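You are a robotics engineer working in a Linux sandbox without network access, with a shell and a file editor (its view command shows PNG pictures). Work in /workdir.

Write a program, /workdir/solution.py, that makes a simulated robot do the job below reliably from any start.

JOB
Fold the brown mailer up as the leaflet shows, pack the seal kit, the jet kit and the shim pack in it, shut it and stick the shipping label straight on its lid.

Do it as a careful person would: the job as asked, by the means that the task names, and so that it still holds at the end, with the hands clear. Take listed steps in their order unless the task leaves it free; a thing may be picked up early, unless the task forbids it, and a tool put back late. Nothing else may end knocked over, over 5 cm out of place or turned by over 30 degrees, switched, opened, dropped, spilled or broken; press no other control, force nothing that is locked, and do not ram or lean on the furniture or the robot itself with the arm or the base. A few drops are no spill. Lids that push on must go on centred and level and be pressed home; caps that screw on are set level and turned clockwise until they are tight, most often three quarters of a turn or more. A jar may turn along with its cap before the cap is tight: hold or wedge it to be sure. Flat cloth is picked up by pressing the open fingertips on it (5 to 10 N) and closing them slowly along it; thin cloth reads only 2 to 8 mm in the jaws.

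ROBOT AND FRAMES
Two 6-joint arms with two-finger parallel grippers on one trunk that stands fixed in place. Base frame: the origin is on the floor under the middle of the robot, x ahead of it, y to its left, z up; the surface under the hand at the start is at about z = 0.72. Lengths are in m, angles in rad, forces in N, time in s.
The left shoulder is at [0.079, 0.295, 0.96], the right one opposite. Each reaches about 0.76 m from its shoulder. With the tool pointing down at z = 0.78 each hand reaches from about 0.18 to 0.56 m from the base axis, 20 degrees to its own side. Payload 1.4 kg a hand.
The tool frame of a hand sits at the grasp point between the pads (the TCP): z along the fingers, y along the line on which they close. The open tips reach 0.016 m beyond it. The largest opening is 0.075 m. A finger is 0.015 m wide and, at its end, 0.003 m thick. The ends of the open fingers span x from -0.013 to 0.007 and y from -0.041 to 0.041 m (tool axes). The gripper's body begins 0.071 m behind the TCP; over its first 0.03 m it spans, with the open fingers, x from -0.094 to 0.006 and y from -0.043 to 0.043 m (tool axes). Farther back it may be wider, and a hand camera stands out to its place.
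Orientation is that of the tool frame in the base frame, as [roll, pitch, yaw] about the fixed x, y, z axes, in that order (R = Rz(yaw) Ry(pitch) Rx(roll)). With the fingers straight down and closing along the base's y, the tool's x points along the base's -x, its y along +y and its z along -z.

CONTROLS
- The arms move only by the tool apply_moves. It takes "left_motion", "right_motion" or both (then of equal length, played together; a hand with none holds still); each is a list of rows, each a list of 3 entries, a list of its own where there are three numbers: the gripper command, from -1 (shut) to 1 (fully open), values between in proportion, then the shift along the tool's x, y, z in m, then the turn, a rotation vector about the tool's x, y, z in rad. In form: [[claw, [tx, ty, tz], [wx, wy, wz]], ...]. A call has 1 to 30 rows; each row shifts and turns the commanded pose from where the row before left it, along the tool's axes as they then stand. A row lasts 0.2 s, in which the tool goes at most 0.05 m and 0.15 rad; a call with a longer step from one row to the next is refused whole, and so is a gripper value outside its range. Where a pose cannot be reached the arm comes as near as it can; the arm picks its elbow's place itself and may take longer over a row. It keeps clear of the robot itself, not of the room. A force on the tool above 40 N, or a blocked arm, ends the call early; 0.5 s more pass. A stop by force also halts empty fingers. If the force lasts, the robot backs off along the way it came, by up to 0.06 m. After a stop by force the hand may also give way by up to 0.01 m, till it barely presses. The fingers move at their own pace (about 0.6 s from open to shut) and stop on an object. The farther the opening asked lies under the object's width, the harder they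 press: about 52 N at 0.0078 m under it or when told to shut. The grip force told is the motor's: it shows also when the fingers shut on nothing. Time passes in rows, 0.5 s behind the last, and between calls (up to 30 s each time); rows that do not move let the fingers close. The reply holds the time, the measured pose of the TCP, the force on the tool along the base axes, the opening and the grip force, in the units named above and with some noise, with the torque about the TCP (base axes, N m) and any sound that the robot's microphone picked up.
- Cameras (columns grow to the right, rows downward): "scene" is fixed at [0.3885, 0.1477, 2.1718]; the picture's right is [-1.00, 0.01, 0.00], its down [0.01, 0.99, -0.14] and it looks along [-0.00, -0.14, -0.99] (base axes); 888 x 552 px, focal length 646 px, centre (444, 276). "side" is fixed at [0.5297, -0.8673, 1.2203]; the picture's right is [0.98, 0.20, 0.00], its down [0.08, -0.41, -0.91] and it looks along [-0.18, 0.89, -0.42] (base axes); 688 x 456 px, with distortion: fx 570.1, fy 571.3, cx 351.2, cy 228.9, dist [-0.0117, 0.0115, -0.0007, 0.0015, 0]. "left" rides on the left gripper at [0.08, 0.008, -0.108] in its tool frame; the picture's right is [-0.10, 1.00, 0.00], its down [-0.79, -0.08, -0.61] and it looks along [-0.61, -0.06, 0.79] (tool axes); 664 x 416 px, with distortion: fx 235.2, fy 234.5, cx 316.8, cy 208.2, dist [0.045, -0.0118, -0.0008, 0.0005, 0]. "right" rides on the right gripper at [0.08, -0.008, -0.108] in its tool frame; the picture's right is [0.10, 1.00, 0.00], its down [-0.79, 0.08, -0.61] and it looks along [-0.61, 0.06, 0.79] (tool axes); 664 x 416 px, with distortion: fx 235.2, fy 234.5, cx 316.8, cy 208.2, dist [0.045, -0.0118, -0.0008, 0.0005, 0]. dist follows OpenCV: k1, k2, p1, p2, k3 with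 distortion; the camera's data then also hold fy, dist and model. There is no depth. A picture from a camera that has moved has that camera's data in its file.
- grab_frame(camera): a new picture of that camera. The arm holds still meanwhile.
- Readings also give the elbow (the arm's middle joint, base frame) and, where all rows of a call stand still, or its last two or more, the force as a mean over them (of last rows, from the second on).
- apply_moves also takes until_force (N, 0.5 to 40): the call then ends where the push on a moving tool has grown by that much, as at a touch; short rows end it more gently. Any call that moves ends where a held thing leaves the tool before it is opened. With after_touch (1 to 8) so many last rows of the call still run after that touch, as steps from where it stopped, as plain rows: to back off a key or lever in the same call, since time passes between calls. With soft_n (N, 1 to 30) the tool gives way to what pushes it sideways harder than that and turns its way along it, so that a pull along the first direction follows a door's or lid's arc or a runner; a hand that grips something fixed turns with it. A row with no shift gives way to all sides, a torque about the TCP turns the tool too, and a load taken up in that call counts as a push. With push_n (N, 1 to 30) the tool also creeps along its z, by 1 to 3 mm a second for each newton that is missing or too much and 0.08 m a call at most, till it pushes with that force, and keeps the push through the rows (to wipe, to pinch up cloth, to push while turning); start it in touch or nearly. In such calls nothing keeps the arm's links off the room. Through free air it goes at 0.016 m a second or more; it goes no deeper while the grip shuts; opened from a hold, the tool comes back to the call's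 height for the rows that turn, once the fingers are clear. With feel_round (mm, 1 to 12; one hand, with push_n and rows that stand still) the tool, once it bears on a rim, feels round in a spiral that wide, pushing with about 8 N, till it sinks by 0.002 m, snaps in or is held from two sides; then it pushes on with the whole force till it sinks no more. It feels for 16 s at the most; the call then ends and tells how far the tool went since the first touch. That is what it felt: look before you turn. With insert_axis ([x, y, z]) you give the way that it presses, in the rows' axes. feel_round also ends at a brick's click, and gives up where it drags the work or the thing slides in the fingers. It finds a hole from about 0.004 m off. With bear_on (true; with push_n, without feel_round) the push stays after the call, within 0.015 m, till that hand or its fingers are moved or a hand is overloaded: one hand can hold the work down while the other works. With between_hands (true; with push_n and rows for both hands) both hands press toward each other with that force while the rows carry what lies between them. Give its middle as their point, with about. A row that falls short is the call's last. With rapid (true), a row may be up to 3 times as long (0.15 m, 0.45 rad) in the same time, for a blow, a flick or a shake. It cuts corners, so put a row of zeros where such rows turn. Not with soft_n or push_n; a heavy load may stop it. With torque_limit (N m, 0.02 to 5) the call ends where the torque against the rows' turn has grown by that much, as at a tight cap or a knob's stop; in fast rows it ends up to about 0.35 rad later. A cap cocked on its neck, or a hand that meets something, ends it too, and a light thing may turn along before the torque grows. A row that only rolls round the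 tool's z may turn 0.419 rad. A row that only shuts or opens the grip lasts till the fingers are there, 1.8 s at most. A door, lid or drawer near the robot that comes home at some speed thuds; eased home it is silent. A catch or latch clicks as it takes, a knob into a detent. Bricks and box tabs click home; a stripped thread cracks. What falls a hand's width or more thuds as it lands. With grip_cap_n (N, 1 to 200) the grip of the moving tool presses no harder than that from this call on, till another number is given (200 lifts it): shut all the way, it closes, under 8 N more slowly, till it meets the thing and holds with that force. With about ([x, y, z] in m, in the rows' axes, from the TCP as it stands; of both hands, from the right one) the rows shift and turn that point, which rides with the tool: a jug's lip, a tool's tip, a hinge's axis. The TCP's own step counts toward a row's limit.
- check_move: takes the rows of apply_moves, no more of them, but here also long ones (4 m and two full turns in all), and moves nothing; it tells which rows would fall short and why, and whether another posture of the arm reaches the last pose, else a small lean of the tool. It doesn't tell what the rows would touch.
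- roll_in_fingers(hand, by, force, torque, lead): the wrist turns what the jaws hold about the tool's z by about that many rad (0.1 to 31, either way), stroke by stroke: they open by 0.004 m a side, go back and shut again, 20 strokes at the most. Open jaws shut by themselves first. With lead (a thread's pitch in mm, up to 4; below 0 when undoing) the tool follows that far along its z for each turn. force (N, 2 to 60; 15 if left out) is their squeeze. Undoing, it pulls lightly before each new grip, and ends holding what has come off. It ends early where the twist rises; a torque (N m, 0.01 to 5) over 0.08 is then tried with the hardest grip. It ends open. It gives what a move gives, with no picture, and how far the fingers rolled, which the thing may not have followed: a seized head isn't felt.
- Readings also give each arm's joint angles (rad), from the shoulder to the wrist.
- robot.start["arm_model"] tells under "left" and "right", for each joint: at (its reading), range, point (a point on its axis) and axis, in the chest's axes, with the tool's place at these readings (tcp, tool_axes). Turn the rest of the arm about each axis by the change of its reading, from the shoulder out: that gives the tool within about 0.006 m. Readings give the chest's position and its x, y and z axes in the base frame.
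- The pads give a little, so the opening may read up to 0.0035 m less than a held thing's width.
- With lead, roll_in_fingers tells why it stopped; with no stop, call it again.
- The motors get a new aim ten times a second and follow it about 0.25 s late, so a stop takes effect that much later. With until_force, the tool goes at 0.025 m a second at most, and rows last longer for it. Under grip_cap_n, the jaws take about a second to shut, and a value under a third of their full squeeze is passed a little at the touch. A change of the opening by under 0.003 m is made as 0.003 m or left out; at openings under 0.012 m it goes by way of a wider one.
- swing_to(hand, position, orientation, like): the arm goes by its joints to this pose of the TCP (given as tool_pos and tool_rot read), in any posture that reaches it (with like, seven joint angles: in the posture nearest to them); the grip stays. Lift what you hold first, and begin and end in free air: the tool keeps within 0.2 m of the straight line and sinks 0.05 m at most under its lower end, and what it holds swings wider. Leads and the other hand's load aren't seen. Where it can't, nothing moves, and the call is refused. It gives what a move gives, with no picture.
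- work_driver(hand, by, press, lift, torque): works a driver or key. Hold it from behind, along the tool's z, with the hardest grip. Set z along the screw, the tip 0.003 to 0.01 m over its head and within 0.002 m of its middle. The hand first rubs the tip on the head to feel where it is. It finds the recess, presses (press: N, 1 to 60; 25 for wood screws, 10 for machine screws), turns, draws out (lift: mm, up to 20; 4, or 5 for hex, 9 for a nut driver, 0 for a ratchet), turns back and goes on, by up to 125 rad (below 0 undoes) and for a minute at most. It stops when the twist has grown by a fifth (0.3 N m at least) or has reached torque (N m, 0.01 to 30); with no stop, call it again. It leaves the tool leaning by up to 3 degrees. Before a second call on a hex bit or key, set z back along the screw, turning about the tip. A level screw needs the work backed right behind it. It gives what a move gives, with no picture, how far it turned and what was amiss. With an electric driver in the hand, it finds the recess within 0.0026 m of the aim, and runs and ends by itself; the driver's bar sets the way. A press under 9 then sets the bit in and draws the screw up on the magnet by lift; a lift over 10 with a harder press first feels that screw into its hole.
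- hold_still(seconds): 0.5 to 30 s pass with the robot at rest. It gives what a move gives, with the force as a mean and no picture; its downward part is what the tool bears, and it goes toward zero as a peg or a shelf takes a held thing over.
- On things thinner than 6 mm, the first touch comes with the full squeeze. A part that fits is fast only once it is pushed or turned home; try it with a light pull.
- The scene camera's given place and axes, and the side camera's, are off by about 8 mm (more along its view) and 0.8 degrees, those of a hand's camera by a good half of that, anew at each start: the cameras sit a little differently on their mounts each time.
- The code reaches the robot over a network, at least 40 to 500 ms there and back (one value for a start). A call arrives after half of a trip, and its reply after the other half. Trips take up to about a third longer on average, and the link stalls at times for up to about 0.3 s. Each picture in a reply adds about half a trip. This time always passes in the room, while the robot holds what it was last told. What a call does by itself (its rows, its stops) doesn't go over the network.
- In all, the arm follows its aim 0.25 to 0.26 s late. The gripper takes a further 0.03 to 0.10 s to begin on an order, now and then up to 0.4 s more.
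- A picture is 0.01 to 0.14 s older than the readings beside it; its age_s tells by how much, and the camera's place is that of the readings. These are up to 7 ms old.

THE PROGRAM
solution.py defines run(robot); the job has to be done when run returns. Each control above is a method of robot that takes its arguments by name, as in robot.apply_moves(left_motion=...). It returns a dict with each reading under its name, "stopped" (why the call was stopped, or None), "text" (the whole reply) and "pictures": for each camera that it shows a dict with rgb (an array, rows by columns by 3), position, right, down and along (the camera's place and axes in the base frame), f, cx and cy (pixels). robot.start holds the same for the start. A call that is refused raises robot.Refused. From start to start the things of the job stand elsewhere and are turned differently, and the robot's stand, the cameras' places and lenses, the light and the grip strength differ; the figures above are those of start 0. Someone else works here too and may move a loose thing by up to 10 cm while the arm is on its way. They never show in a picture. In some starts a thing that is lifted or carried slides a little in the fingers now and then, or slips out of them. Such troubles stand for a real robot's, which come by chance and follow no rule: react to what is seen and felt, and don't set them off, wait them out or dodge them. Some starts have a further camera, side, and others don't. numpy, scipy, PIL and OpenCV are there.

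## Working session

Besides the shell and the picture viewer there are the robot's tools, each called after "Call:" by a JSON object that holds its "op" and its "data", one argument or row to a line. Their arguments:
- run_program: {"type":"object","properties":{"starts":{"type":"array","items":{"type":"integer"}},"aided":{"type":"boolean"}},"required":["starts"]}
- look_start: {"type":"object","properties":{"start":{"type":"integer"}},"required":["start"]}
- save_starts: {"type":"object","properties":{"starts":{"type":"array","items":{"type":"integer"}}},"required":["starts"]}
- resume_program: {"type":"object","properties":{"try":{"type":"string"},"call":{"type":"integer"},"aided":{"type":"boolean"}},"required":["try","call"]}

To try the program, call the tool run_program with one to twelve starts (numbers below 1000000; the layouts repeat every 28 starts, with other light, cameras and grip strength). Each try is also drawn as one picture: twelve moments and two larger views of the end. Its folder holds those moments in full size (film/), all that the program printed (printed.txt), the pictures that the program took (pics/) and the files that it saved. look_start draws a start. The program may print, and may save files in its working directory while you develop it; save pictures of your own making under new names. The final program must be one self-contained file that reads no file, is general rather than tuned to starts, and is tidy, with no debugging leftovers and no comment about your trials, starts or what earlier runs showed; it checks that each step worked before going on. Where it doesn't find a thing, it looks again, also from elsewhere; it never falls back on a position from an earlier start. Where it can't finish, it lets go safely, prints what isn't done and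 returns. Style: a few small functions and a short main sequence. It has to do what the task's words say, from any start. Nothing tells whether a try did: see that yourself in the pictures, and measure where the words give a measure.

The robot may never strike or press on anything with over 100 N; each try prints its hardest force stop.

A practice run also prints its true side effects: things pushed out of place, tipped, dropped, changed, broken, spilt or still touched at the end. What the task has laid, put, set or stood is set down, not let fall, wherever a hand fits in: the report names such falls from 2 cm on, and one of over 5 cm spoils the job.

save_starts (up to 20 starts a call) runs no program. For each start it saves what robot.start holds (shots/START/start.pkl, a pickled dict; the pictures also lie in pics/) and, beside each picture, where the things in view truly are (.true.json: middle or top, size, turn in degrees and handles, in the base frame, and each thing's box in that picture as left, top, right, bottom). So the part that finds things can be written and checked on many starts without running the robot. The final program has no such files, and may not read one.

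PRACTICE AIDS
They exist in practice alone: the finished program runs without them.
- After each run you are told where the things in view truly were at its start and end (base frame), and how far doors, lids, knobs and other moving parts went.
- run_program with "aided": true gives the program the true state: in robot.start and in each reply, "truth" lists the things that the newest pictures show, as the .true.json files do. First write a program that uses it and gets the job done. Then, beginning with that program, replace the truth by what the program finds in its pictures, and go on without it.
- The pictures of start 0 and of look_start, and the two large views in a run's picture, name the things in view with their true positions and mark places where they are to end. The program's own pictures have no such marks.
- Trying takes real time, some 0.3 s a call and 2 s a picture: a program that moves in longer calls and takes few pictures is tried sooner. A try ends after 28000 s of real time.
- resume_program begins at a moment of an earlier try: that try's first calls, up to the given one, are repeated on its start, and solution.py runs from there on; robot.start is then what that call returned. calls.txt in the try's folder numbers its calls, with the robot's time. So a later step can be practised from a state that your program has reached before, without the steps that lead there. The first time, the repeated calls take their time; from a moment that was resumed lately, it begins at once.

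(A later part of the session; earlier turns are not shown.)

```bash
cd /workdir; cat src/a_geo.py src/b_arm.py src/e_bot.py
```

```text
"""Fold a mailer from its flat blank, pack three kits in it, shut it and label it.

Places on the mailer are given in its own frame: u to the right, v to the back (the lid's side),
z up from the table. A side s is +1 (right) or -1 (left). Angles are in degrees.
"""
import re
from contextlib import suppress
from dataclasses import dataclass, replace
from functools import partial

import cv2
import numpy as np
from scipy.spatial.transform import Rotation

TABLE = .72
TIP = .016                                  # the fingertips lie this far beyond the TCP
OPEN = .075
STIFFNESS = np.array([80, 80, 80, 10, 10, 10.])   # of the joints, N m / rad
SAG = np.radians([0, .068, .09, .26, .65, 0])     # of the links, which the motors do not read, rad / N m
WEIGHTS = np.array([14.4, 9.6, 4.6, 3.9, 6.9])    # of the links from the upper arm out, N
JOINTS = [0, 1, 3, 4, 5, 6]                 # the readings that belong to real joints
HAND = {1: 'right', -1: 'left'}
U, V, Z = np.eye(3)
DOWN = np.diag([-1., 1, -1])
WORLD = (0, 0, 0)
FREE = 35                                   # how far a hand in free air may be turned from what is asked
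SQUARE = -90                                # the mailer's yaw when its front faces the robot


class GiveUp(Exception):
    """A step cannot be done."""


class Upset(Exception):
    """A move was cut short or a grip missed: back off, look and try again."""


# ---------------------------------------------------------------- geometry

def sin(a):
    return np.sin(np.radians(a))


def cos(a):
    return np.cos(np.radians(a))


def wrap(a, period=360):
    return (a + period / 2) % period - period / 2


def turn(vector):
    return cv2.Rodrigues(np.array(vector, float))[0]


def turn_vector(R):
    return Rotation.from_matrix(R).as_rotvec()


def rx(a):
    return turn(U * np.radians(a))


def ry(a):
    return turn(V * np.radians(a))


def rz(a):
    return turn(Z * np.radians(a))


def frame(pose):
    """Origin and axes of a pose (x, y, yaw) on the table."""
    return np.array([pose[0], pose[1], TABLE]), rz(pose[2])


def place(points, pose):
    origin, axes = frame(pose)
    return origin + np.asarray(points) @ axes.T


def rectangle(u0, u1, v0, v1, z=0.):
    return np.array([(u0, v0, z), (u1, v0, z), (u1, v1, z), (u0, v1, z)])


def shoulder(s):
    return np.array([.06, -s * .3])


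def across(s, out=0, front=0):
    """The jaws close along u and the hand's back points along v. It leans out to its own side and to the front."""
    return ry(s * out) @ rx(front) @ rz(90) @ DOWN


def along(s, out=0, front=0, yaw=0):
    """The jaws close along v and the hand's back points to the middle, less yaw."""
    return rx(front) @ ry(s * out) @ rz(90 + s * (90 - yaw)) @ DOWN


def heading(direction, lean, tilt=0):
    """The hand's back and its fingers' lean point in that direction; tilt leans it to the right of that."""
    return rz(direction - 90) @ across(1, tilt, lean)


def level(pitch):
    """The fingers point along x, this far below the level, one above the other."""
    return ry(pitch - 90) @ rz(90) @ DOWN


# ---------------------------------------------------------------- the blank

def make_panels():
    """name: (parent, direction across the crease, place of the crease, outline on the flat blank)"""
    def whole(half):
        return half + [(-u, v) for u, v in half[::-1]]
    panels = {
        'base': (None, U, 0, whole([(.1035, -.0615), (.1035, .0615)])),
        'front wall': ('base', -V, .0615, whole([(.1, -.1325), (.1, -.0615)])),
        'back wall': ('base', V, .0615, whole([(.1, .0615), (.1, .1326)])),
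        'lid': ('back wall', V, .1326, whole([(.0915, .1326), (.0915, .2515)])),
        'tuck': ('lid', V, .2515,
                 whole([(.0873, .2515), (.0873, .298), (.085, .307), (.079, .3135), (.069, .316)]))}
    ear = [(.1, .0645), (.158, .0645), (.158, .116), (.134, .13), (.1, .13)]
    inner = [(.2505, .0195), (.2535, .022), (.2535, .043), (.2505, .0455), (.2505, .056), (.181, .0595)]
    wing = [(.0915, .1345), (.11, .1405), (.125, .15), (.141, .167), (.154, .187), (.154, .223), (.0915, .2435)]
    for s, side in HAND.items():
        for name, parent, crease, outline in [
                ('front ear', 'front wall', .1, [(u, -v) for u, v in ear[::-1]]),
                ('back ear', 'back wall', .1, ear),
                ('outer wall', 'base', .1035, rectangle(.1035, .1743, -.0625, .0625)[:, :2]),
                ('wall top', side + ' outer wall', .1743, rectangle(.1743, .181, -.0595, .0595)[:, :2]),
                ('inner wall', side + ' wall top', .181, [(u, -v) for u, v in inner[::-1]] + inner),
                ('wing', 'lid', .0915, wing)]:
            panels[f'{side} {name}'] = (parent, s * U, crease, [(s * u, v) for u, v in outline][::s])
    return {name: (*p[:3], np.array([(u, v, 0) for u, v in p[3]])) for name, p in panels.items()}


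PANELS = make_panels()
HALF = .00135                               # half the card's thickness
LID_TOP = .0725


def panel_frames(folds):
    """Turn and shift of each panel, in the mailer's frame, with the creases at these angles."""
    rocked = rx(-folds.get('base', 0))      # the blank may have rocked back onto its lid
    frames = {'base': (rocked, Z * HALF + (V - rocked @ V) * .0615)}
    for name, (parent, out, crease, _) in list(PANELS.items())[1:]:
        R, t = frames[parent]
        T = turn(np.radians(folds.get(name, 0)) * np.array([out[1], -out[0], 0]))
        frames[name] = R @ T, t + R @ (out - T @ out) * crease
    return frames


def on_panel(name, folds, u, v, z=0):
    R, t = panel_frames(folds)[name]
    return t + R @ [u, v, z]


def outlines(folds):
    return [t + PANELS[name][3] @ R.T for name, (R, t) in panel_frames(folds).items()]


def make_rim():
    """Points along the panels' edges: panel number, place, direction."""
    rim = []
    for i, (*_, outline) in enumerate(PANELS.values()):
        for a, b in zip(outline, np.roll(outline, -1, 0)):
            length = np.linalg.norm(b - a)
            rim += [(i, a + (b - a) * d / length, (b - a) / length) for d in np.arange(.004, length - .003, .006)]
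    return [np.array(column) for column in zip(*rim)]


RIM_PANEL, RIM_POINT, RIM_WAY = make_rim()


# ---------------------------------------------------------------- arms

@dataclass
class Way:
    """A waypoint of the fingertips, and the force with which the tool is to push there."""
    tip: np.ndarray
    R: np.ndarray
    gap: float
    force: np.ndarray
    contact: np.ndarray     # where that force acts: from the fingertips, in the tool's axes
    rows: int               # the least number of rows on the way there
    pace: float             # the longest step of a row
    give: float             # how far the tool may be turned from R where the arm cannot do better

    def seen_from(self, pose):
        origin, axes = frame(pose)
        return replace(self, tip=origin + axes @ self.tip, R=axes @ self.R, force=axes @ self.force)

    def shifted(self, shift, **changes):
        return replace(self, tip=self.tip + shift, **changes)


def at(tip, R, gap=OPEN, finger=None, force=(0, 0, 0), rows=1, pace=.035, grip=None, palm=0, give=8):
    """A waypoint. With finger (a direction), tip places the finger on that side; grip overrides the gap told."""
    y = 0 if finger is None else np.sign(R[:, 1] @ finger) * gap / 2
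    return Way(np.array(tip, float) - R[:, 1] * y, R, gap if grip is None else grip, np.array(force, float),
               np.array([0, y, -palm]), rows, pace, give)


class Arm:
    """Kinematics of one arm, and what it was last told."""

    def __init__(self, start, name):
        model, chest = start['arm_model'][name], np.array(start['chest position'])
        self.name = name
        self.zero = np.array(model['at'])[JOINTS]
        self.range = np.array(model['range'])[JOINTS] + [.03, -.03]
        self.points = np.array(model['point'])[JOINTS] + chest
        self.axes = np.array(model['axis'])[JOINTS]
        self.axes /= np.linalg.norm(self.axes, axis=1)[:, None]
        self.tcp = np.array(model['tcp']) + chest
        self.tool = Rotation.from_matrix(np.array(model['tool_axes']).T).as_matrix()
        self.offset = np.zeros(6)           # true joint angles less their readings, without the sag
        self.shift = np.zeros(3)            # true place of the shoulder less the model's
        self.gap = OPEN
        self.reset(start)

    def reset(self, reply):
        """Take the readings for the command."""
        self.q = self.told = self.read(reply)
        self.force, self.contact = np.zeros(3), np.zeros(3)

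    def read(self, reply):
        return np.array(reply[self.name + '_joint angles'])[JOINTS]

    def chain(self, q):
        """The TCP, the tool's axes, and a point and the axis of each joint."""
        R, t, points, axes = np.eye(3), np.zeros(3), [], []
        for point, axis, angle in zip(self.points, self.axes, q - self.zero):
            points.append(R @ point + t)
            axes.append(R @ axis)
            T = turn(axis * angle)
            t, R = t + R @ (point - T @ point), R @ T
        return R @ self.tcp + t, R @ self.tool, np.array(points), np.array(axes)

    def sag(self, q):
        p, R, points, axes = self.chain(q)
        middles = np.vstack([(points[1:4] + points[2:5]) / 2, points[5], p + R @ [-.03, 0, -.09]])
        levers = np.einsum('jki,ji->jk', middles - points[:, None], np.cross(-Z, axes))
        return SAG * (np.triu(levers, -1) @ WEIGHTS)

    def tip(self, q):
        """Where the point between the fingertips truly is at these readings, and the tool's axes."""
        p, R = self.chain(q + self.offset + self.sag(q))[:2]
        return p + self.shift + R[:, 2] * TIP, R

    def solve(self, tip, R, q, give):
        """The readings near q that put the fingertips there, turned no more than give from R; None if there are none."""
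        def step(J):
            return np.linalg.solve(J.T @ J + 3e-5 * np.eye(6), J.T @ np.r_[miss, .04 * twist])

        for i in range(40):
            if i % 4 == 0:
                bend = self.offset + self.sag(q)
            p, R0, points, axes = self.chain(q + bend)
            p = p + R0[:, 2] * TIP
            miss, twist = tip - self.shift - p, turn_vector(R @ R0.T)
            J = np.vstack([np.cross(axes, p - points).T, .04 * axes.T])
            change = step(J)
            change = step(J * (np.where(change > 0, self.range[:, 1] - q, q - self.range[:, 0]) > 1e-6))
            if np.abs(change).max() < 3e-4:
                break
            q = np.clip(q + change * min(1, .3 / np.abs(change).max()), *self.range.T)
        return q if np.linalg.norm(miss) < give / 2500 and np.linalg.norm(twist) < np.radians(give) else None

    def loaded(self, q, force, contact):
        """The command that makes the soft joints, standing at q, push with this force at that point of the tool."""
        p, R, points, axes = self.chain(q + self.offset)
        return q + np.cross(axes, p + R @ (contact + TIP * Z) - points) @ force / STIFFNESS

    def plan(self, ways):
        """Rows of (posture, command, gap, force, contact, number of the waypoint) that lead through these waypoints."""
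        q, told, force, contact, plan = self.q, self.told, self.force, self.contact, []
        tip, R = self.tip(q)
        for number, way in enumerate(ways):
            twist = turn_vector(R.T @ way.R)
            n = int(np.ceil(max(way.rows, np.linalg.norm(way.tip - tip) / way.pace, np.linalg.norm(twist) / .13,
                                np.linalg.norm((way.force - force) * [1, 1, .4]) / 4)))
            for share in np.arange(1, n + 1) / n:
                q = self.solve(tip + (way.tip - tip) * share, R @ turn(twist * share), q, way.give if share == 1 else FREE)
                if q is None:
                    raise Upset(f'the {self.name} hand cannot reach')
                load = force + (way.force - force) * share, contact + (way.contact - contact) * share
                command = self.loaded(q, *load)
                shift, spin = self.step(told, command)
                m = int(max(np.linalg.norm(shift) / .046, np.linalg.norm(spin) / .14)) + 1
                plan += [(q, told + (command - told) * j / m, way.gap, *load, number) for j in range(1, m + 1)]
                told = command
            tip, R, force, contact = way.tip, way.R, way.force, way.contact
        return plan

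    def step(self, q0, q1):
        (p0, R0), (p1, R1) = self.chain(q0)[:2], self.chain(q1)[:2]
        return R0.T @ (p1 - p0), turn_vector(R0.T @ R1)

    def rows(self, plan):
        """The plan as rows for apply_moves; from here on the arm counts as told so."""
        rows = []
        for row in plan:
            shift, spin = self.step(self.told, row[1])
            self.q, self.told, self.gap, self.force, self.contact, _ = row
            rows.append([float(2 * self.gap / OPEN - 1), shift.tolist(), spin.tolist()])
        return rows


# ---------------------------------------------------------------- the robot

POSE_SPREAD = {'x': .02, 'y': .02, 'yaw': 4}


def spread_of(name, sigmas):
    return {(name, i): sigma for i, sigma in enumerate(sigmas)}


def angles(name, low, high):
    return [{name: angle} for angle in range(low, high + 1, 5)]


class Bot:
    """The robot, and what it knows: state holds the mailer's pose, its creases' angles and the cameras' corrections."""

    def __init__(self, robot):
        self.robot, self.reply = robot, robot.start
        self.arms = {s: Arm(robot.start, name) for s, name in HAND.items()}
        self.state = {'x': .33, 'y': 0, 'yaw': SQUARE, **dict.fromkeys(PANELS, 0)}
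        self.things = {}                    # the poses of the board, the kits and the label
        self.table = self.line = self.board_home = None
        self.busy, self.last = 1, {}        # the hand that moved last, and where each was last sent
        self.clicks = 0                     # how many have been heard

    @property
    def pose(self):
        return pose_of(self.state)

    def go(self, ways, poses=(), **options):
        """Move the hands through their waypoints together. These are in the mailer's frame, or in the hand's of poses."""
        self.busy = next(iter(ways))
        self.play({s: [way.seen_from(dict(poses).get(s, self.pose)) for way in ways[s]] for s in ways}, options)

    def play(self, ways, options):
        """The same in the base frame. It goes on after a stop that only tells that card slid out from between open fingers."""
        plans = {s: self.arms[s].plan(ways[s]) for s in ways}
        n = max(map(len, plans.values()))
        plans = {s: plan + plan[-1:] * (n - len(plan)) for s, plan in plans.items()}
        self.last.update({s: ways[s][-1:] for s in ways})
        for i in range(0, n, 30):
            rows = {HAND[s] + '_motion': self.arms[s].rows(plan[i:i + 30]) for s, plan in plans.items()}
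            self.reply = self.robot.apply_moves(**rows, **options)
            self.clicks += self.reply['text'].count('click')
            if self.reply['stopped'] or 'short' in self.reply['text']:
                reason = self.reply['stopped'] or 'a move fell short'
                self.stay()
                slip = re.search(r'row (\d+) \((\w+) hand\): the held thing left', reason)
                if slip:
                    row, s = min(i + int(slip[1]), n - 1), 1 if slip[2] == 'right' else -1
                    if any(step[2] for step in plans[s][max(row - 4, 0):row + 1]) if s in plans else self.arms[s].gap:
                        return self.play({**self.last, **{s: ways[s][plans[s][row][-1]:] for s in ways}}, options)
                raise Upset(reason)

    def stay(self):
        """A stop changes both arms' commands: tell them to stay just where they are, so that these are known again."""
        for arm in self.arms.values():
            position, orientation, joints = (self.reply[f'{arm.name}_{key}'] for key in ('tool_pos', 'tool_rot', 'joint angles'))
            arm.reset(self.reply)
            with suppress(self.robot.Refused):
                self.reply = self.robot.swing_to(hand=arm.name, position=position, orientation=orientation, like=joints)

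    def move(self, s, ways, pose=None, cap=None):
        """Move one hand; cap limits its squeeze from here on."""
        self.go({s: ways}, {} if pose is None else {s: pose}, **({'grip_cap_n': cap} if cap else {}))

    def reaches(self, s, way):
        way = way.seen_from(self.pose)
        return self.arms[s].solve(way.tip, way.R, self.arms[s].q, 1) is not None

    def can(self, s, ways, pose):
        """Whether the hand could go through these waypoints."""
        arm = self.arms[s]
        try:
            plan = arm.plan([replace(way, give=2).seen_from(pose) for way in ways])
        except Upset:
            return False
        commands = [arm.told] + [row[1] for row in plan[::-(len(plan) // 30 + 1)][::-1]]
        rows = [[2 * arm.gap / OPEN - 1] + [part.tolist() for part in arm.step(*pair)] for pair in zip(commands, commands[1:])]
        return 'short' not in self.robot.check_move(**{HAND[s] + '_motion': rows})['text']

    def width(self, s):
        return self.reply[HAND[s] + '_grip_width']

    def felt(self, s, finger=None):
        """Where the readings put the fingertips, or the finger on that side, in the mailer's frame."""
        arm, (origin, axes) = self.arms[s], frame(self.pose)
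        tip, R = arm.tip(arm.read(self.reply))
        tip, y = axes.T @ (tip - origin), axes.T @ R[:, 1]
        return tip if finger is None else tip + y * np.sign(y @ finger) * self.width(s) / 2

    def here(self, s, shift=(0, 0, 0), pose=None, **options):
        """A waypoint where the hand was last sent, without its push."""
        arm, (origin, axes) = self.arms[s], frame(self.pose if pose is None else pose)
        tip, R = arm.tip(arm.q)
        return at(axes.T @ (tip - origin) + shift, axes.T @ R, **{'gap': arm.gap, **options})

    def rise(self, s, z=.14, pose=None):
        """Waypoints that ease the hand's push and lift it to at least this height."""
        here = self.here(s, pose=pose, rows=2, give=FREE)
        return [here] * bool(self.arms[s].force.any()) + [here.shifted(Z * max(z - here.tip[2], 0), rows=1)]

    def back_off(self):
        """Let go of everything, draw the fingers out the way they point and lift both hands."""
        for s in self.busy, -self.busy:
            here = self.here(s, rows=3, give=FREE)
            opened = replace(here, gap=min(1.5 * self.width(s) + .02, OPEN))
            with suppress(Upset):
                self.move(s, [here, opened, opened.shifted(-.07 * here.R[:, 2], pace=.015)], cap=200)
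            with suppress(Upset):
                self.move(s, self.rise(s, .17))

    def view(self, s=None):
        """A new picture from that hand's camera, or from the scene camera."""
        name, arm = HAND.get(s, 'scene'), self.arms.get(s)
        picture = self.robot.grab_frame(camera=name)['pictures'][name]
        return View(picture, name, arm, arm and arm.read(self.reply)).aim(self.state)

    def travel(self, spots):
        """Take the hands to these waypoints of the base frame, keeping as high as the start or the end."""
        ways = {s: self.rise(s, spot.tip[2], WORLD) for s, spot in spots.items()}
        for s, spot in spots.items():
            spot = replace(spot, give=FREE)
            ways[s] += [spot.shifted((ways[s][-1].tip - spot.tip) * Z), replace(spot, rows=2)]
        self.go(ways, dict.fromkeys(spots, WORLD))

    def stand_back(self, sides, x, y, z=.17):
        """Take these hands to where their cameras see that place from either side."""
        self.travel({s: at((np.clip(x, .31, .43), np.clip(y - s * .22, -.33, .33), z), rz(SQUARE) @ along(s, 35, 0, 10), .05)
                     for s in sides})

    def look(self, *choices, sides=(1, -1)):
        """Stand back and measure the mailer's pose, and the creases in choices (each a list of ways they may stand)."""
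        for ahead, z, span in (0, .17, .12), (-.03, .22, .25):
            self.stand_back(sides, self.state['x'] + ahead, self.state['y'], z)
            state = track([self.view()] + [self.view(s) for s in sides], self.state, choices, span)
            if state:
                self.state = state
                return
        raise GiveUp('the mailer is not to be seen')

    def until(self, done, act, choices, what, tries=3):
        """Act and look, till the look shows that it is done."""
        for _ in range(tries):
            if done():
                return
            try:
                act()
            except Upset:
                self.back_off()
            self.look(*choices)
            if self.state['base']:
                self.move(1, [at((.165, .02, z), across(1, 10, 10), 0, pace=pace) for z, pace in ((.12, .035), (.004, .008), (.12, .02))])
                self.look(*choices)
        if not done():
            raise GiveUp(what)


def track(views, state, choices, span):
    """The state that fits these pictures, the first of them the scene camera's; None if the mailer isn't in them."""
    def score(guess):
        return sum(likeness(view, guess) for view in views) - .1 * sum(abs(guess[name] - state[name]) for name in PANELS)

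    def choose(guess):
        for choice in choices:
            guess = max(({**guess, **folds} for folds in choice), key=score)
        return guess

    def settle(guess):
        pose, _ = search(views[0], views[0].card, outlines(guess), expected, span, expected[2] + np.arange(-30, 31, 3), border=3)
        guess, _ = fit(views, {**guess, **dict(zip(POSE_SPREAD, pose))}, POSE_SPREAD, (12, 8, 5))
        return fit(views, choose(choose(guess)), {**POSE_SPREAD, **loose, **creases}, (8, 5, 3, 3))

    expected, creases = pose_of(state), {name: 8 for choice in choices for name in choice[0]}
    loose = {key: sigma for view in views for key, sigma in spread_of(view.name, [.0007] * 3 + [.15] * 3).items()}
    guesses = [{**state, 'base': 0}, choose({**state, 'base': 0})]
    if 20 < guesses[1]['back wall'] < 60:
        guesses.append({**guesses[1], 'base': guesses[1]['back wall']})
    new, agreeing = max(map(settle, guesses), key=lambda result: score(result[0]))
    return {key: state[key] if key in loose else new[key] for key in state} if sum(agreeing) > 40 else None


def likeness(view, state):
    """How much card, less how much table, the model covers in a picture; card counts less where a panel's shade is uneven."""
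    card, shade = view.aim(state).card[::2, ::2], view.shade[::2, ::2]
    card = card - np.maximum(card, 0) * np.clip((.23 - view.warmth[::2, ::2]) * 30, 0, 1.5)     # pale wood is no card
    numbers = np.zeros(card.shape, np.uint8)
    panels = sorted((place(outline, pose_of(state)) for outline in outlines(state)), key=lambda p: -np.linalg.norm(p.mean(0) - view.eye))
    for i, panel in enumerate(panels):
        cv2.fillPoly(numbers, [np.round(view.project(panel) * 8).astype(np.int32)], i + 1, cv2.LINE_8, 4)
    covered = numbers > 0
    card, shade, numbers = card[covered], shade[covered], numbers[covered]
    weight = np.maximum(card, 0)
    means = np.bincount(numbers, weight * shade) / (np.bincount(numbers, weight) + 1e-6)
    return (card - weight * np.minimum(((shade - means[numbers]) / .5) ** 2, 1)).sum()
```

```bash
cd /workdir; cat src/c_see.py src/d_find.py src/f_prepare.py
```

```text
# ---------------------------------------------------------------- seeing

GREEN = np.float32([107, 140, 118])         # pictures are balanced so that the table has this colour


class View:
    """A picture, freed of distortion, with its camera. A hand's camera is placed by its arm's readings."""

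    def __init__(self, picture, name, arm=None, q=None):
        self.name, self.arm = name, arm
        self.lens = np.array([[picture['f'], 0, picture['cx'] - .5],
                              [0, picture.get('fy', picture['f']), picture['cy'] - .5], [0, 0, 1]])
        rgb = np.ascontiguousarray(picture['rgb'])
        if 'dist' in picture:
            rgb = cv2.undistort(rgb, self.lens, np.array(picture['dist']))
        rgb = cv2.GaussianBlur(rgb.astype(np.float32), (0, 0), .6) + 10
        table = rgb[(rgb[..., 0] < .9 * rgb[..., 1]) & (rgb[..., 2] < rgb[..., 1])][::7]
        self.rgb = rgb * GREEN / np.median(table, 0) if len(table) > 200 else rgb
        self.tint = np.log(self.rgb[..., 0] / self.rgb[..., 1])
        self.shade = np.log(self.rgb[..., 0])
        self.warmth = np.log(self.rgb[..., 1] / self.rgb[..., 2])
        self.card = np.clip((self.tint - .04) / .05, 0, 1) - np.clip((-.08 - self.tint) / .08, 0, 1)
        self.p = np.array(picture['position'])
        self.R = np.array([picture[k] for k in ('right', 'down', 'along')]).T
        if arm:
            p, R = arm.chain(q)[:2]
            self.p, self.R, self.q = R.T @ (self.p - p) - TIP * Z, R.T @ self.R, q + arm.sag(q)

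    def aim(self, state):
        """Set the camera's true pose from the corrections in state."""
        fix = corrections(state, self.name)
        T = turn(np.radians(fix[3:6]))
        if self.arm:
            p, R = self.arm.chain(self.q + np.radians(fix[6:12]))[:2]
            self.eye, self.axes = fix[:3] + p + R @ (TIP * Z + T @ (self.p + fix[12:])), R @ T @ self.R
        else:
            self.eye, self.axes = fix[:3] + self.p, T @ self.R
        return self

    def rays(self, pixels):
        return np.c_[pixels, np.ones(len(pixels))] @ np.linalg.inv(self.lens).T @ self.axes.T

    def project(self, points):
        d = (points - self.eye) @ self.axes
        return np.clip(d[..., :2] / np.maximum(d[..., 2:], .005), -9, 9) * self.lens[[0, 1], [0, 1]] + self.lens[:2, 2]

    def mask(self, polygons):
        return fill(self.tint.shape, [self.project(polygon) for polygon in polygons])

    def crop(self, table, limbs):
        """Grey out what lies off the table, and what the arms hide. A limb is a line of points."""
        keep = cv2.dilate(self.mask([np.c_[table[:, 0], np.full(len(table), TABLE)]]), np.ones((41, 41)))
        cv2.polylines(keep, [np.round(self.project(limb)).astype(np.int32) for limb in limbs], False, 0, 50)
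        for image in self.rgb, self.tint, self.warmth, self.card:
            image[keep == 0] = 0
        return self


def corrections(state, name):
    """Of a camera: shift (3) and turn (3); of a hand's also its arm's joint offsets (6) and its mount's shift (3)."""
    return np.array([state.get((name, i), 0) for i in range(15)])


def fill(shape, polygons):
    mask = np.zeros(shape, np.float32)
    for polygon in polygons:
        cv2.fillPoly(mask, [np.round(polygon * 16).astype(np.int32)], 1, cv2.LINE_8, 4)
    return mask


def sample(image, pixels):
    return cv2.remap(image, pixels.astype(np.float32), None, cv2.INTER_LINEAR)


def search(view, image, polygons, pose, span, yaws, cell=.004, height=0., border=0):
    """The pose within span of this one at which the polygons cover the most of image, and their mean cover.

    With a border (in cells), what lies in that band around them counts against the pose.
    """
    def flat(points):
        return (view.eye + (points - view.eye) * (view.eye[2] - TABLE - height) / (view.eye[2] - points[:, 2:]))[:, :2]
    shapes = [[(flat(place(p, (*pose[:2], yaw))) - pose[:2]) / cell for p in polygons] for yaw in yaws]
    r, n = int(max(np.abs(p).max() for shape in shapes for p in shape)) + border + 2, int(span / cell)
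    steps = np.arange(-r - n, r + n + 1) * cell
    grid = np.stack(np.broadcast_arrays(pose[0] + steps, pose[1] + steps[:, None], TABLE + height), -1)
    top, best = sample(image, view.project(grid)), (-np.inf,)
    for yaw, shape in zip(yaws, shapes):
        mask = fill((2 * r + 1,) * 2, [p + r for p in shape])
        disc = cv2.getStructuringElement(cv2.MORPH_ELLIPSE, (2 * border + 1,) * 2)
        _, score, _, (i, j) = cv2.minMaxLoc(cv2.matchTemplate(top, 2 * mask - cv2.dilate(mask, disc), cv2.TM_CCORR))
        best = max(best, (score, score / mask.sum(), pose[0] + (i - n) * cell, pose[1] + (j - n) * cell, yaw))
    return np.array(best[2:]), best[1]


def mount_shift(views):
    """How far a hand's camera sits from its nominal place, told by where its pictures show the open fingertips."""
    view, apexes, pixels = views[0], np.array([(.0053, -.0397, 0), (.0053, .0397, 0)]), []
    view.eye, view.axes = view.p, view.R
    for column, row in np.round(view.project(apexes)).astype(int):
        light = np.max([v.rgb[row - 24:row + 28, column - 24:column + 25, 1] for v in views], 0)
        low, high = np.percentile(light, [3, 60])
        dark = np.clip(1.5 - 2 * (light - low) / (high - low), 0, 1)
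        width = dark.sum(1)
        above = np.flatnonzero(width[:-5] < 2)
        if not len(above) or width[above[-1] + 1] < 2:
            return np.zeros(3)
        i = above[-1]
        pixels.append((column - 24 + np.average(np.arange(49), weights=dark[i + 1:i + 5].sum(0)),
                       row - 24 + i + (2 - width[i]) / (width[i + 1] - width[i])))
    across = np.vstack([np.cross(ray, np.eye(3)) for ray in view.rays(np.array(pixels))])
    return np.linalg.lstsq(across, (across * np.repeat(apexes - view.p, 3, 0)).sum(1), rcond=None)[0]


def pose_of(state):
    return np.array([state['x'], state['y'], state['yaw']])


def rim_points(state, shift=0):
    R, t = map(np.array, zip(*panel_frames(state).values()))
    return place(np.einsum('nij,nj->ni', R[RIM_PANEL], RIM_POINT + shift) + t[RIM_PANEL], pose_of(state))


def silhouette(view, state):
    return view.mask([place(outline, pose_of(state)) for outline in outlines(state)])


def edges(view, state, reach):
    """Where the picture shows the mailer's silhouette against the green table, within reach pixels of the model.

    Gives the numbers of the rim points found, their normals in the picture and their places along them.
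    """
    a = view.aim(state).project(rim_points(state))
    way, out, up = (view.project(rim_points(state, shift)) - a
                    for shift in (RIM_WAY * .001, np.cross(RIM_WAY, Z) * .001, Z * HALF))
    normal = way[:, ::-1] * [1, -1] / (np.linalg.norm(way, axis=1)[:, None] + 1e-9)
    normal *= np.sign((normal * out).sum(1))[:, None]
    edge = a + normal * np.abs((normal * up).sum(1))[:, None]
    free = sample(silhouette(view, state), (edge + normal * 2.5)[:, None])[:, 0] < .1
    steps = np.arange(-reach - 4, reach + 4.1, .5)
    tint = sample(view.tint, edge[:, None] + normal[:, None] * steps[:, None])
    windows = np.lib.stride_tricks.sliding_window_view(tint, 17, 1)
    inside, outside = windows[..., :5].mean(-1), windows[..., -5:].mean(-1)
    drop = windows[..., 6:8].mean(-1) - windows[..., 9:11].mean(-1)
    drop = np.where((inside > .06) & (outside < -.12), drop / (1 + .5 * np.abs(steps[8:-8]) / reach), 0)
    i = np.flatnonzero(free & (drop.max(1) > .05))
    j = drop[i].argmax(1)
    share = np.clip((windows[i, j, 4:13] - outside[i, j, None]) / (inside - outside)[i, j, None], 0, 1)
    return i, normal[i], (a[i] * normal[i]).sum(1) + steps[j + 4] + (share.sum(1) - .5) / 2


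def fit(views, state, spread, reaches):
    """Adjust the entries of state named in spread (their likely errors) till the model's edges lie on the pictures'.

    Gives the new state and how many edge points agree with it in each view.
    """
    keys, sigma, first, x = list(spread), np.array(list(spread.values())), dict(state), np.zeros(len(spread))

    def moved(x):
        return {**first, **{key: first.get(key, 0) + change for key, change in zip(keys, x * sigma)}}

    def misses(x):
        state = moved(x)
        points = rim_points(state)
        return [(view.aim(state).project(points[i]) * normal).sum(1) - seen for view, (i, normal, seen) in zip(views, found)]

    for reach in reaches:
        found = [edges(view, moved(x), reach) for view in views]
        miss = np.concatenate(misses(x))
        J = np.array([np.concatenate(misses(x + step * .01)) - miss for step in np.eye(len(x))]).T / .01
        change = np.zeros(len(x))
        for width in np.array([.6, .4, .25, .2, .2]) * reach:
            weighted = J.T / (1 + ((miss + J @ change) / width) ** 2) / 6
            change = -np.linalg.solve(weighted @ J + np.eye(len(x)), weighted @ miss + x)
        x = x + change
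    return moved(x), [int((np.abs(miss) < 1.5).sum()) for miss in misses(x)]


# ---------------------------------------------------------------- the other things

def block(length, width, z0, z1, v=0.):
    """The top and the sides of a block whose length lies along its own x."""
    low, top = (rectangle(-length / 2, length / 2, v - width / 2, v + width / 2, z) for z in (z0, z1))
    return [top] + [np.array([low[i - 1], low[i], top[i], top[i - 1]]) for i in range(4)]


KITS = {'seal kit': (.09, .052), 'jet kit': (.085, .05), 'shim pack': (.075, .045)}     # length, width
KIT_HEIGHT, PLANK, RAIL = .016, .012, .059
BOARD = block(.24, .13, 0, PLANK) + block(.24, .012, 0, .028, RAIL)
LABEL = rectangle(-.045, .045, -.03, .03)
FEEDER = rectangle(-.022, .097, -.06, .06)  # seen from the label, whose x points into the feeder
FEEDER_TOP = .075


def colour(view, thing):
    """How much each pixel looks like that thing, from 0 to 1."""
    light = view.rgb.min(-1) / GREEN[1]
    return np.clip({'jet kit': (view.tint - .45) * 5, 'seal kit': (-.37 - view.tint) * 8,
                    'shim pack': np.minimum(view.warmth - view.tint - .45, view.tint + .2) * 5,
                    'label': np.minimum((light - 1.15) * 4, (.32 - np.abs(view.warmth)) * 10),
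                    'feeder': np.minimum((.3 - np.abs(light - .62)) * 7, (.04 - view.warmth) * 20), 'card': view.card}[thing], 0, 1)


def locate(view, image, polygons, near, span, yaws, height, border=2):
    """A coarse and then a fine search. Gives the pose and its mean cover."""
    pose, _ = search(view, image, polygons, near, span, yaws, .004, height, border)
    return search(view, image, polygons, pose, .008, pose[2] + np.arange(-6, 6.1), .001, height, 2 * border)


def find_kit(view, kit, near, span, floor=PLANK):
    shape = block(*KITS[kit], floor, floor + KIT_HEIGHT)
    pose, cover = locate(view, colour(view, kit), shape, near, span, np.arange(-90, 90, 6), floor + KIT_HEIGHT)
    return pose if cover > .3 else None


def find_board(view, state, near, span):
    mailer = cv2.dilate(view.mask([place(outline, pose_of(state)) for outline in outlines(state)]), np.ones((7, 7)))
    wood = np.maximum(view.card, 0) * (1 - mailer)
    wood = cv2.morphologyEx(np.maximum(wood, colour(view, 'seal kit')), cv2.MORPH_CLOSE, np.ones((9, 9))) + np.minimum(view.card, 0)
    pose, cover = locate(view, wood, BOARD, near, span, near[2] + np.arange(-40, 41, 4), PLANK)
    return pose if cover > .5 else None


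def board_under_kits(view, state):
    """The kits lie in a row on the board; seen from the jet kit towards the seal kit, the rail is on the left."""
    kits = [find_kit(view, kit, (.5, .3, 0), .3) for kit in KITS]
    if any(kit is None for kit in kits):
        return None
    row = kits[0] - kits[1]
    return find_board(view, state, np.array([*np.median(kits, 0)[:2], np.degrees(np.arctan2(row[1], row[0]))]), .08)


def find_label(view, near, span, swing, ground='feeder', shape=LABEL + FEEDER_TOP * Z, border=4, least=1):
    """The label, or that part of it, within span and swing of that pose: printed white paper with that ground around it."""
    white = cv2.morphologyEx(colour(view, 'label'), cv2.MORPH_CLOSE, np.ones((11 if view.arm else 5,) * 2))
    image = white - (1 - white) * np.maximum(colour(view, ground), .3 * np.abs(view.card))
    pose, cover = locate(view, image, [shape], near, span, near[2] + np.arange(-swing, swing, 6), shape[:, 2].mean(), border)
    return pose if cover > least else None


def table_outline(view):
    """The convex outline of the green top."""
    grid = np.stack(np.broadcast_arrays(np.arange(.05, .8, .005), np.arange(-.9, .9, .005)[:, None], TABLE), -1)
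    green = (sample(view.tint, view.project(grid)) < -.14).astype(np.uint8)
    _, parts, stats, _ = cv2.connectedComponentsWithStats(cv2.morphologyEx(green, cv2.MORPH_OPEN, np.ones((5, 5))))
    return cv2.convexHull(grid[(parts > 0) & (stats[parts, cv2.CC_STAT_AREA] > 600)][:, :2].astype(np.float32))


def rim_of(outline, pose):
    return place(np.linspace(outline, np.roll(outline, 1, 0), 7).reshape(-1, 3), pose).T[:2]


def feeder_side(label):
    """The y up to which the feeder is in the way of the folding."""
    x, y = rim_of(FEEDER, label)
    return (y - np.maximum(x - .5, 0)).max()


def parking(board, line, table):
    """The nearest pose at which the board is on the table, clear of the folding, and has its kits within reach."""
    def fault(pose):
        x, y = rim_of(BOARD[0], pose)
        kits = place([(u, -.01, 0) for u in (-.08, 0, .08)], pose)[:, :2] - shoulder(-1)
        radius = np.linalg.norm(kits, axis=1)
        reach = .475 + .1 * np.abs(kits @ [-sin(pose[2]), cos(pose[2])]) / radius
        inset = min(cv2.pointPolygonTest(table, corner[:2], True) for corner in place(BOARD[0], pose))
        return np.maximum([np.minimum(line + .31 - y, .5 - x).max(), (line + .2 - y).max(), (radius - reach).max(),
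                           .2 + .1 * abs(sin(pose[2])) - kits[:, 0].min(), -.02 - inset,
                           (x.max() - .61) * (pose != board).any()], 0).sum()
    moves = np.mgrid[-.22:.07:.02, -.04:.25:.02, -60:61:15].reshape(3, -1).T.round(3)
    return board + min(moves, key=lambda move: 20 * fault(board + move) + np.linalg.norm(move * [1, 1, .002]))


# ---------------------------------------------------------------- making ready

def calibrate(bot):
    """Find the blank, and from pictures of it learn where the cameras and the fingertips truly are."""
    views = []
    for u, v, z, R in [(.25, 0, .17, lambda s: along(s, 20)), (.15, 0, .11, lambda s: across(s, 0, 35)),
                       (.18, .12, .12, lambda s: across(s, 0, 20)), (.14, .12, .2, lambda s: along(s, 35, 0, 45)),
                       (.14, .05, .22, lambda s: along(s, 40, 30))]:
        centre = (np.clip(bot.state['x'], .33, .38), np.clip(bot.state['y'], -.08, .02), SQUARE)
        bot.go({s: [at((s * u, v, z), R(s)), at((s * u, v, z), R(s), rows=2)] for s in HAND}, dict.fromkeys(HAND, centre))
        if not views:
            views.append(bot.view())
            pose, _ = search(views[0], views[0].card, outlines({}), (.4, -.05, 0), .3, np.arange(-180, 180, 3), .005, border=3)
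            bot.state.update(zip(POSE_SPREAD, pose))
        views += [bot.view(s) for s in HAND]
    state, spread = bot.state, {**POSE_SPREAD, **spread_of('scene', [.01] * 3 + [.8] * 3)}
    for name in HAND.values():
        mount = mount_shift([view for view in views if view.name == name])
        state.update(spread_of(name, [0] * 7 + [-1, .9, 0, 0, 0, *mount]))
        spread.update(spread_of(name, [.004, .004, .002, .4, .4, .4, .6, .4, .5, 2, 2, 4]))
    bot.state, agreeing = fit(views, state, spread, (30, 30, 20, 12, 8, 5, 3, 3))
    for arm in bot.arms.values():
        fix = corrections(bot.state, arm.name)
        arm.shift, arm.offset = fix[:3], np.radians(fix[6:12])
    bot.table = table_outline(views[0].aim(bot.state))
    return min(agreeing) > 25


def survey(bot, *names):
    """Find these things from above, with the arms out of the way; what is hidden is sought with the arms elsewhere."""
    missing = list(names)
    for x, u in (.26, .11), (.22, .48), (.33, .25):
        bot.travel({s: at((x, -s * u, .25), rz(SQUARE) @ across(s, 10, 10), .05) for s in HAND})
        view = bot.view()
        bot.table = cv2.convexHull(np.vstack([bot.table, table_outline(view)]))
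        view.crop(bot.table, [np.vstack([arm.chain(arm.q)[2], arm.tip(arm.q)[0]]) for arm in bot.arms.values()])
        for name in list(missing):
            if name == 'label':
                pose = find_label(view, (.5, -.38, 0), .25, 90)
            elif name == 'board':
                pose = board_under_kits(view, bot.state) if bot.board_home is None else find_board(view, bot.state, bot.things[name], .2)
            else:
                pose = find_kit(view, name, (.45, .2, 0), .4)
            if pose is not None:
                bot.things[name] = pose
                missing.remove(name)
        if not missing:
            return
    raise GiveUp(f'the {missing[0]} is not to be seen')


def size_up(bot):
    if not (calibrate(bot) or calibrate(bot)):
        raise GiveUp('the blank is not to be seen')
    survey(bot, 'label', 'board')
    bot.line = np.clip(feeder_side(bot.things['label']) + .31, -.04, .09)


def near(pose, target, distance, angle):
    return np.linalg.norm(pose[:2] - target[:2]) < distance and abs(wrap(pose[2] - target[2])) < angle


def path(pose, target, n=6):
    return np.linspace(pose, [*target[:2], pose[2] + wrap(target[2] - pose[2])], n)


def rail_grip(pose, end, sign, z=.017, gap=0, **options):
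    """The left hand at the board's rail, towards that end of it, leaning as far as its reach asks."""
    tip = place((end * .04, RAIL, z), pose) - TABLE * Z
    ray, direction = tip[:2] - shoulder(-1), pose[2] + 90 - sign * 90
    lean = np.interp(np.linalg.norm(ray), [.4, .56], [6, 35])
    ahead = ray @ [cos(direction), sin(direction)] / np.linalg.norm(ray)
    return at(tip, heading(direction, lean * np.clip(3 * ahead, -.5, 1)), gap, **options)


def slide_board(bot, target):
    """Take the board by its rail and slide it there."""
    def ways(end, sign):
        poses = path(bot.things['board'], target)
        over, down = (rail_grip(poses[0], end, sign, z, .036, pace=pace) for z, pace in ((.11, .035), (.017, .015)))
        return [[over, replace(over, rows=2)], [down, replace(down, rows=3), replace(down, gap=0, rows=5)],
                [rail_grip(pose, end, sign, pace=.015) for pose in [*poses, poses[-1], poses[-1]]],
                [rail_grip(poses[-1], end, sign, z, .036, rows=3) for z in (.017, .12)]]

    def radius(end):
        return np.linalg.norm(rail_grip(bot.things['board'], end, 1).tip[:2] - shoulder(-1))

    outward = 1 if cos(path(bot.things['board'], target, 3)[1, 2] + 10) > 0 else -1
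    options = [(end, sign) for sign in (outward, -outward) for end in sorted((1, -1), key=radius)]
    bot.move(-1, bot.rise(-1))
    option = next((option for option in options if bot.can(-1, sum(ways(*option), []), WORLD)), None)
    if option is None:
        raise GiveUp('the board is out of reach')
    bot.move(-1, ways(*option)[0], WORLD)
    seen = find_board(bot.view(-1), bot.state, bot.things['board'], .03)
    if seen is None or not near(seen, bot.things['board'], .028, 6):
        raise Upset('the board is not where it was')
    rail = rz(seen[2]) @ U                  # the hand's camera may not see both of its ends
    bot.things['board'] = seen = seen - rail * (rail @ (seen - bot.things['board']))
    _, grip, slide, leave = ways(*option)
    bot.move(-1, grip, WORLD, cap=30)
    if not .006 < bot.width(-1) < .018:
        raise Upset('missed the rail')
    if bot.board_home is None:
        bot.board_home = seen
    bot.things['board'] = target
    bot.move(-1, slide, WORLD)
    pull = np.zeros(3)
    for _ in range(4):
        lag = (slide[-1].tip - place(bot.felt(-1), bot.pose)) * [1, 1, 0]
        if np.linalg.norm(lag) > .006:
            pull += 170 * lag
            bot.move(-1, [replace(slide[-1], force=pull.copy(), rows=3)], WORLD)
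    bot.move(-1, [replace(slide[-1], rows=2)] + leave, WORLD, cap=200)


def bring_board(bot, target, distance, angle):
    for tries_left in range(4, -1, -1):
        if near(bot.things['board'], target, distance, angle):
            return
        if not tries_left:
            raise GiveUp('the board does not move')
        try:
            slide_board(bot, target)
        except Upset:
            bot.back_off()
        survey(bot, 'board')


def park_board(bot):
    bring_board(bot, parking(bot.things['board'], bot.line, bot.table), .018, 8)
    bot.look()


def put_board_back(bot):
    if bot.board_home is not None:
        x, y = rim_of(BOARD[0], bot.board_home)
        room = (y + np.maximum(x - .49, 0) * 5).min() - .135
        if room < bot.state['y']:
            bring_mailer(bot, bot.state['x'], room - .005)
        survey(bot, 'board')
        bring_board(bot, bot.board_home, .02, 10)


def drag(bot, target):
    """Press two closed grippers on the blank, or on the shut box, and slide it there."""
    def stance(s, pose, z=0., **options):
        tip = place(points[s] + z * Z, pose) - TABLE * Z
        out, front = np.interp(s * tip[1], [-.05, .15], [10, 25]), np.interp(tip[0], [.3, .52], [0, 28])
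        return at(tip, rz(SQUARE) @ across(s, out, front), 0, **options)

    poses = path(bot.pose, target, 4)
    x, y, yaw = bot.pose
    if bot.state['lid'] > 45:
        points = {s: (s * .085, 0, LID_TOP) for s in HAND}
    elif bot.state['back wall'] > 5:
        points = {s: (s * .145, 0, .003) for s in HAND}
    else:
        points = {s: rz(-yaw) @ (max(.04, .31 - x), -s * .11 - y / 4, .003) for s in HAND}
    ways = {s: bot.rise(s, .12, WORLD) + [stance(s, poses[0], .09), stance(s, poses[0], .012), stance(s, poses[0], pace=.01),
                                          stance(s, poses[0], force=-10 * Z)] for s in HAND}
    bot.go(ways, dict.fromkeys(HAND, WORLD))
    bot.state.update(zip(POSE_SPREAD, poses[-1]))
    pulls, poses = dict.fromkeys(HAND, 0), [*poses[1:], poses[-1]]
    for _ in range(4):
        lags = {s: rz(target[2]) @ (points[s] - bot.felt(s)) * [1, 1, 0] for s in HAND}
        lags = {s: lag * (np.linalg.norm(lag) > .004) for s, lag in lags.items()}
        if not np.any(list(lags.values())):
            break
        pulls = {s: .8 * pulls[s] + 4 * lag / (np.linalg.norm(lag) + .006) for s, lag in lags.items()}
        bot.go({s: [stance(s, pose, force=pulls[s] - 10 * Z, rows=3, pace=.015) for pose in poses] for s in HAND},
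               dict.fromkeys(HAND, WORLD))
        poses = poses[-1:]


def bring_mailer(bot, x, y=None):
    target = np.array([x, bot.line if y is None else y, SQUARE])
    bot.until(lambda: near(bot.pose, target, .012, 3.5), lambda: drag(bot, target), [], 'the mailer does not move', 7)


def table_front(bot):
    return next(x for x in np.arange(.05, .4, .004) if cv2.pointPolygonTest(bot.table, (x, bot.line), False) > 0)
```

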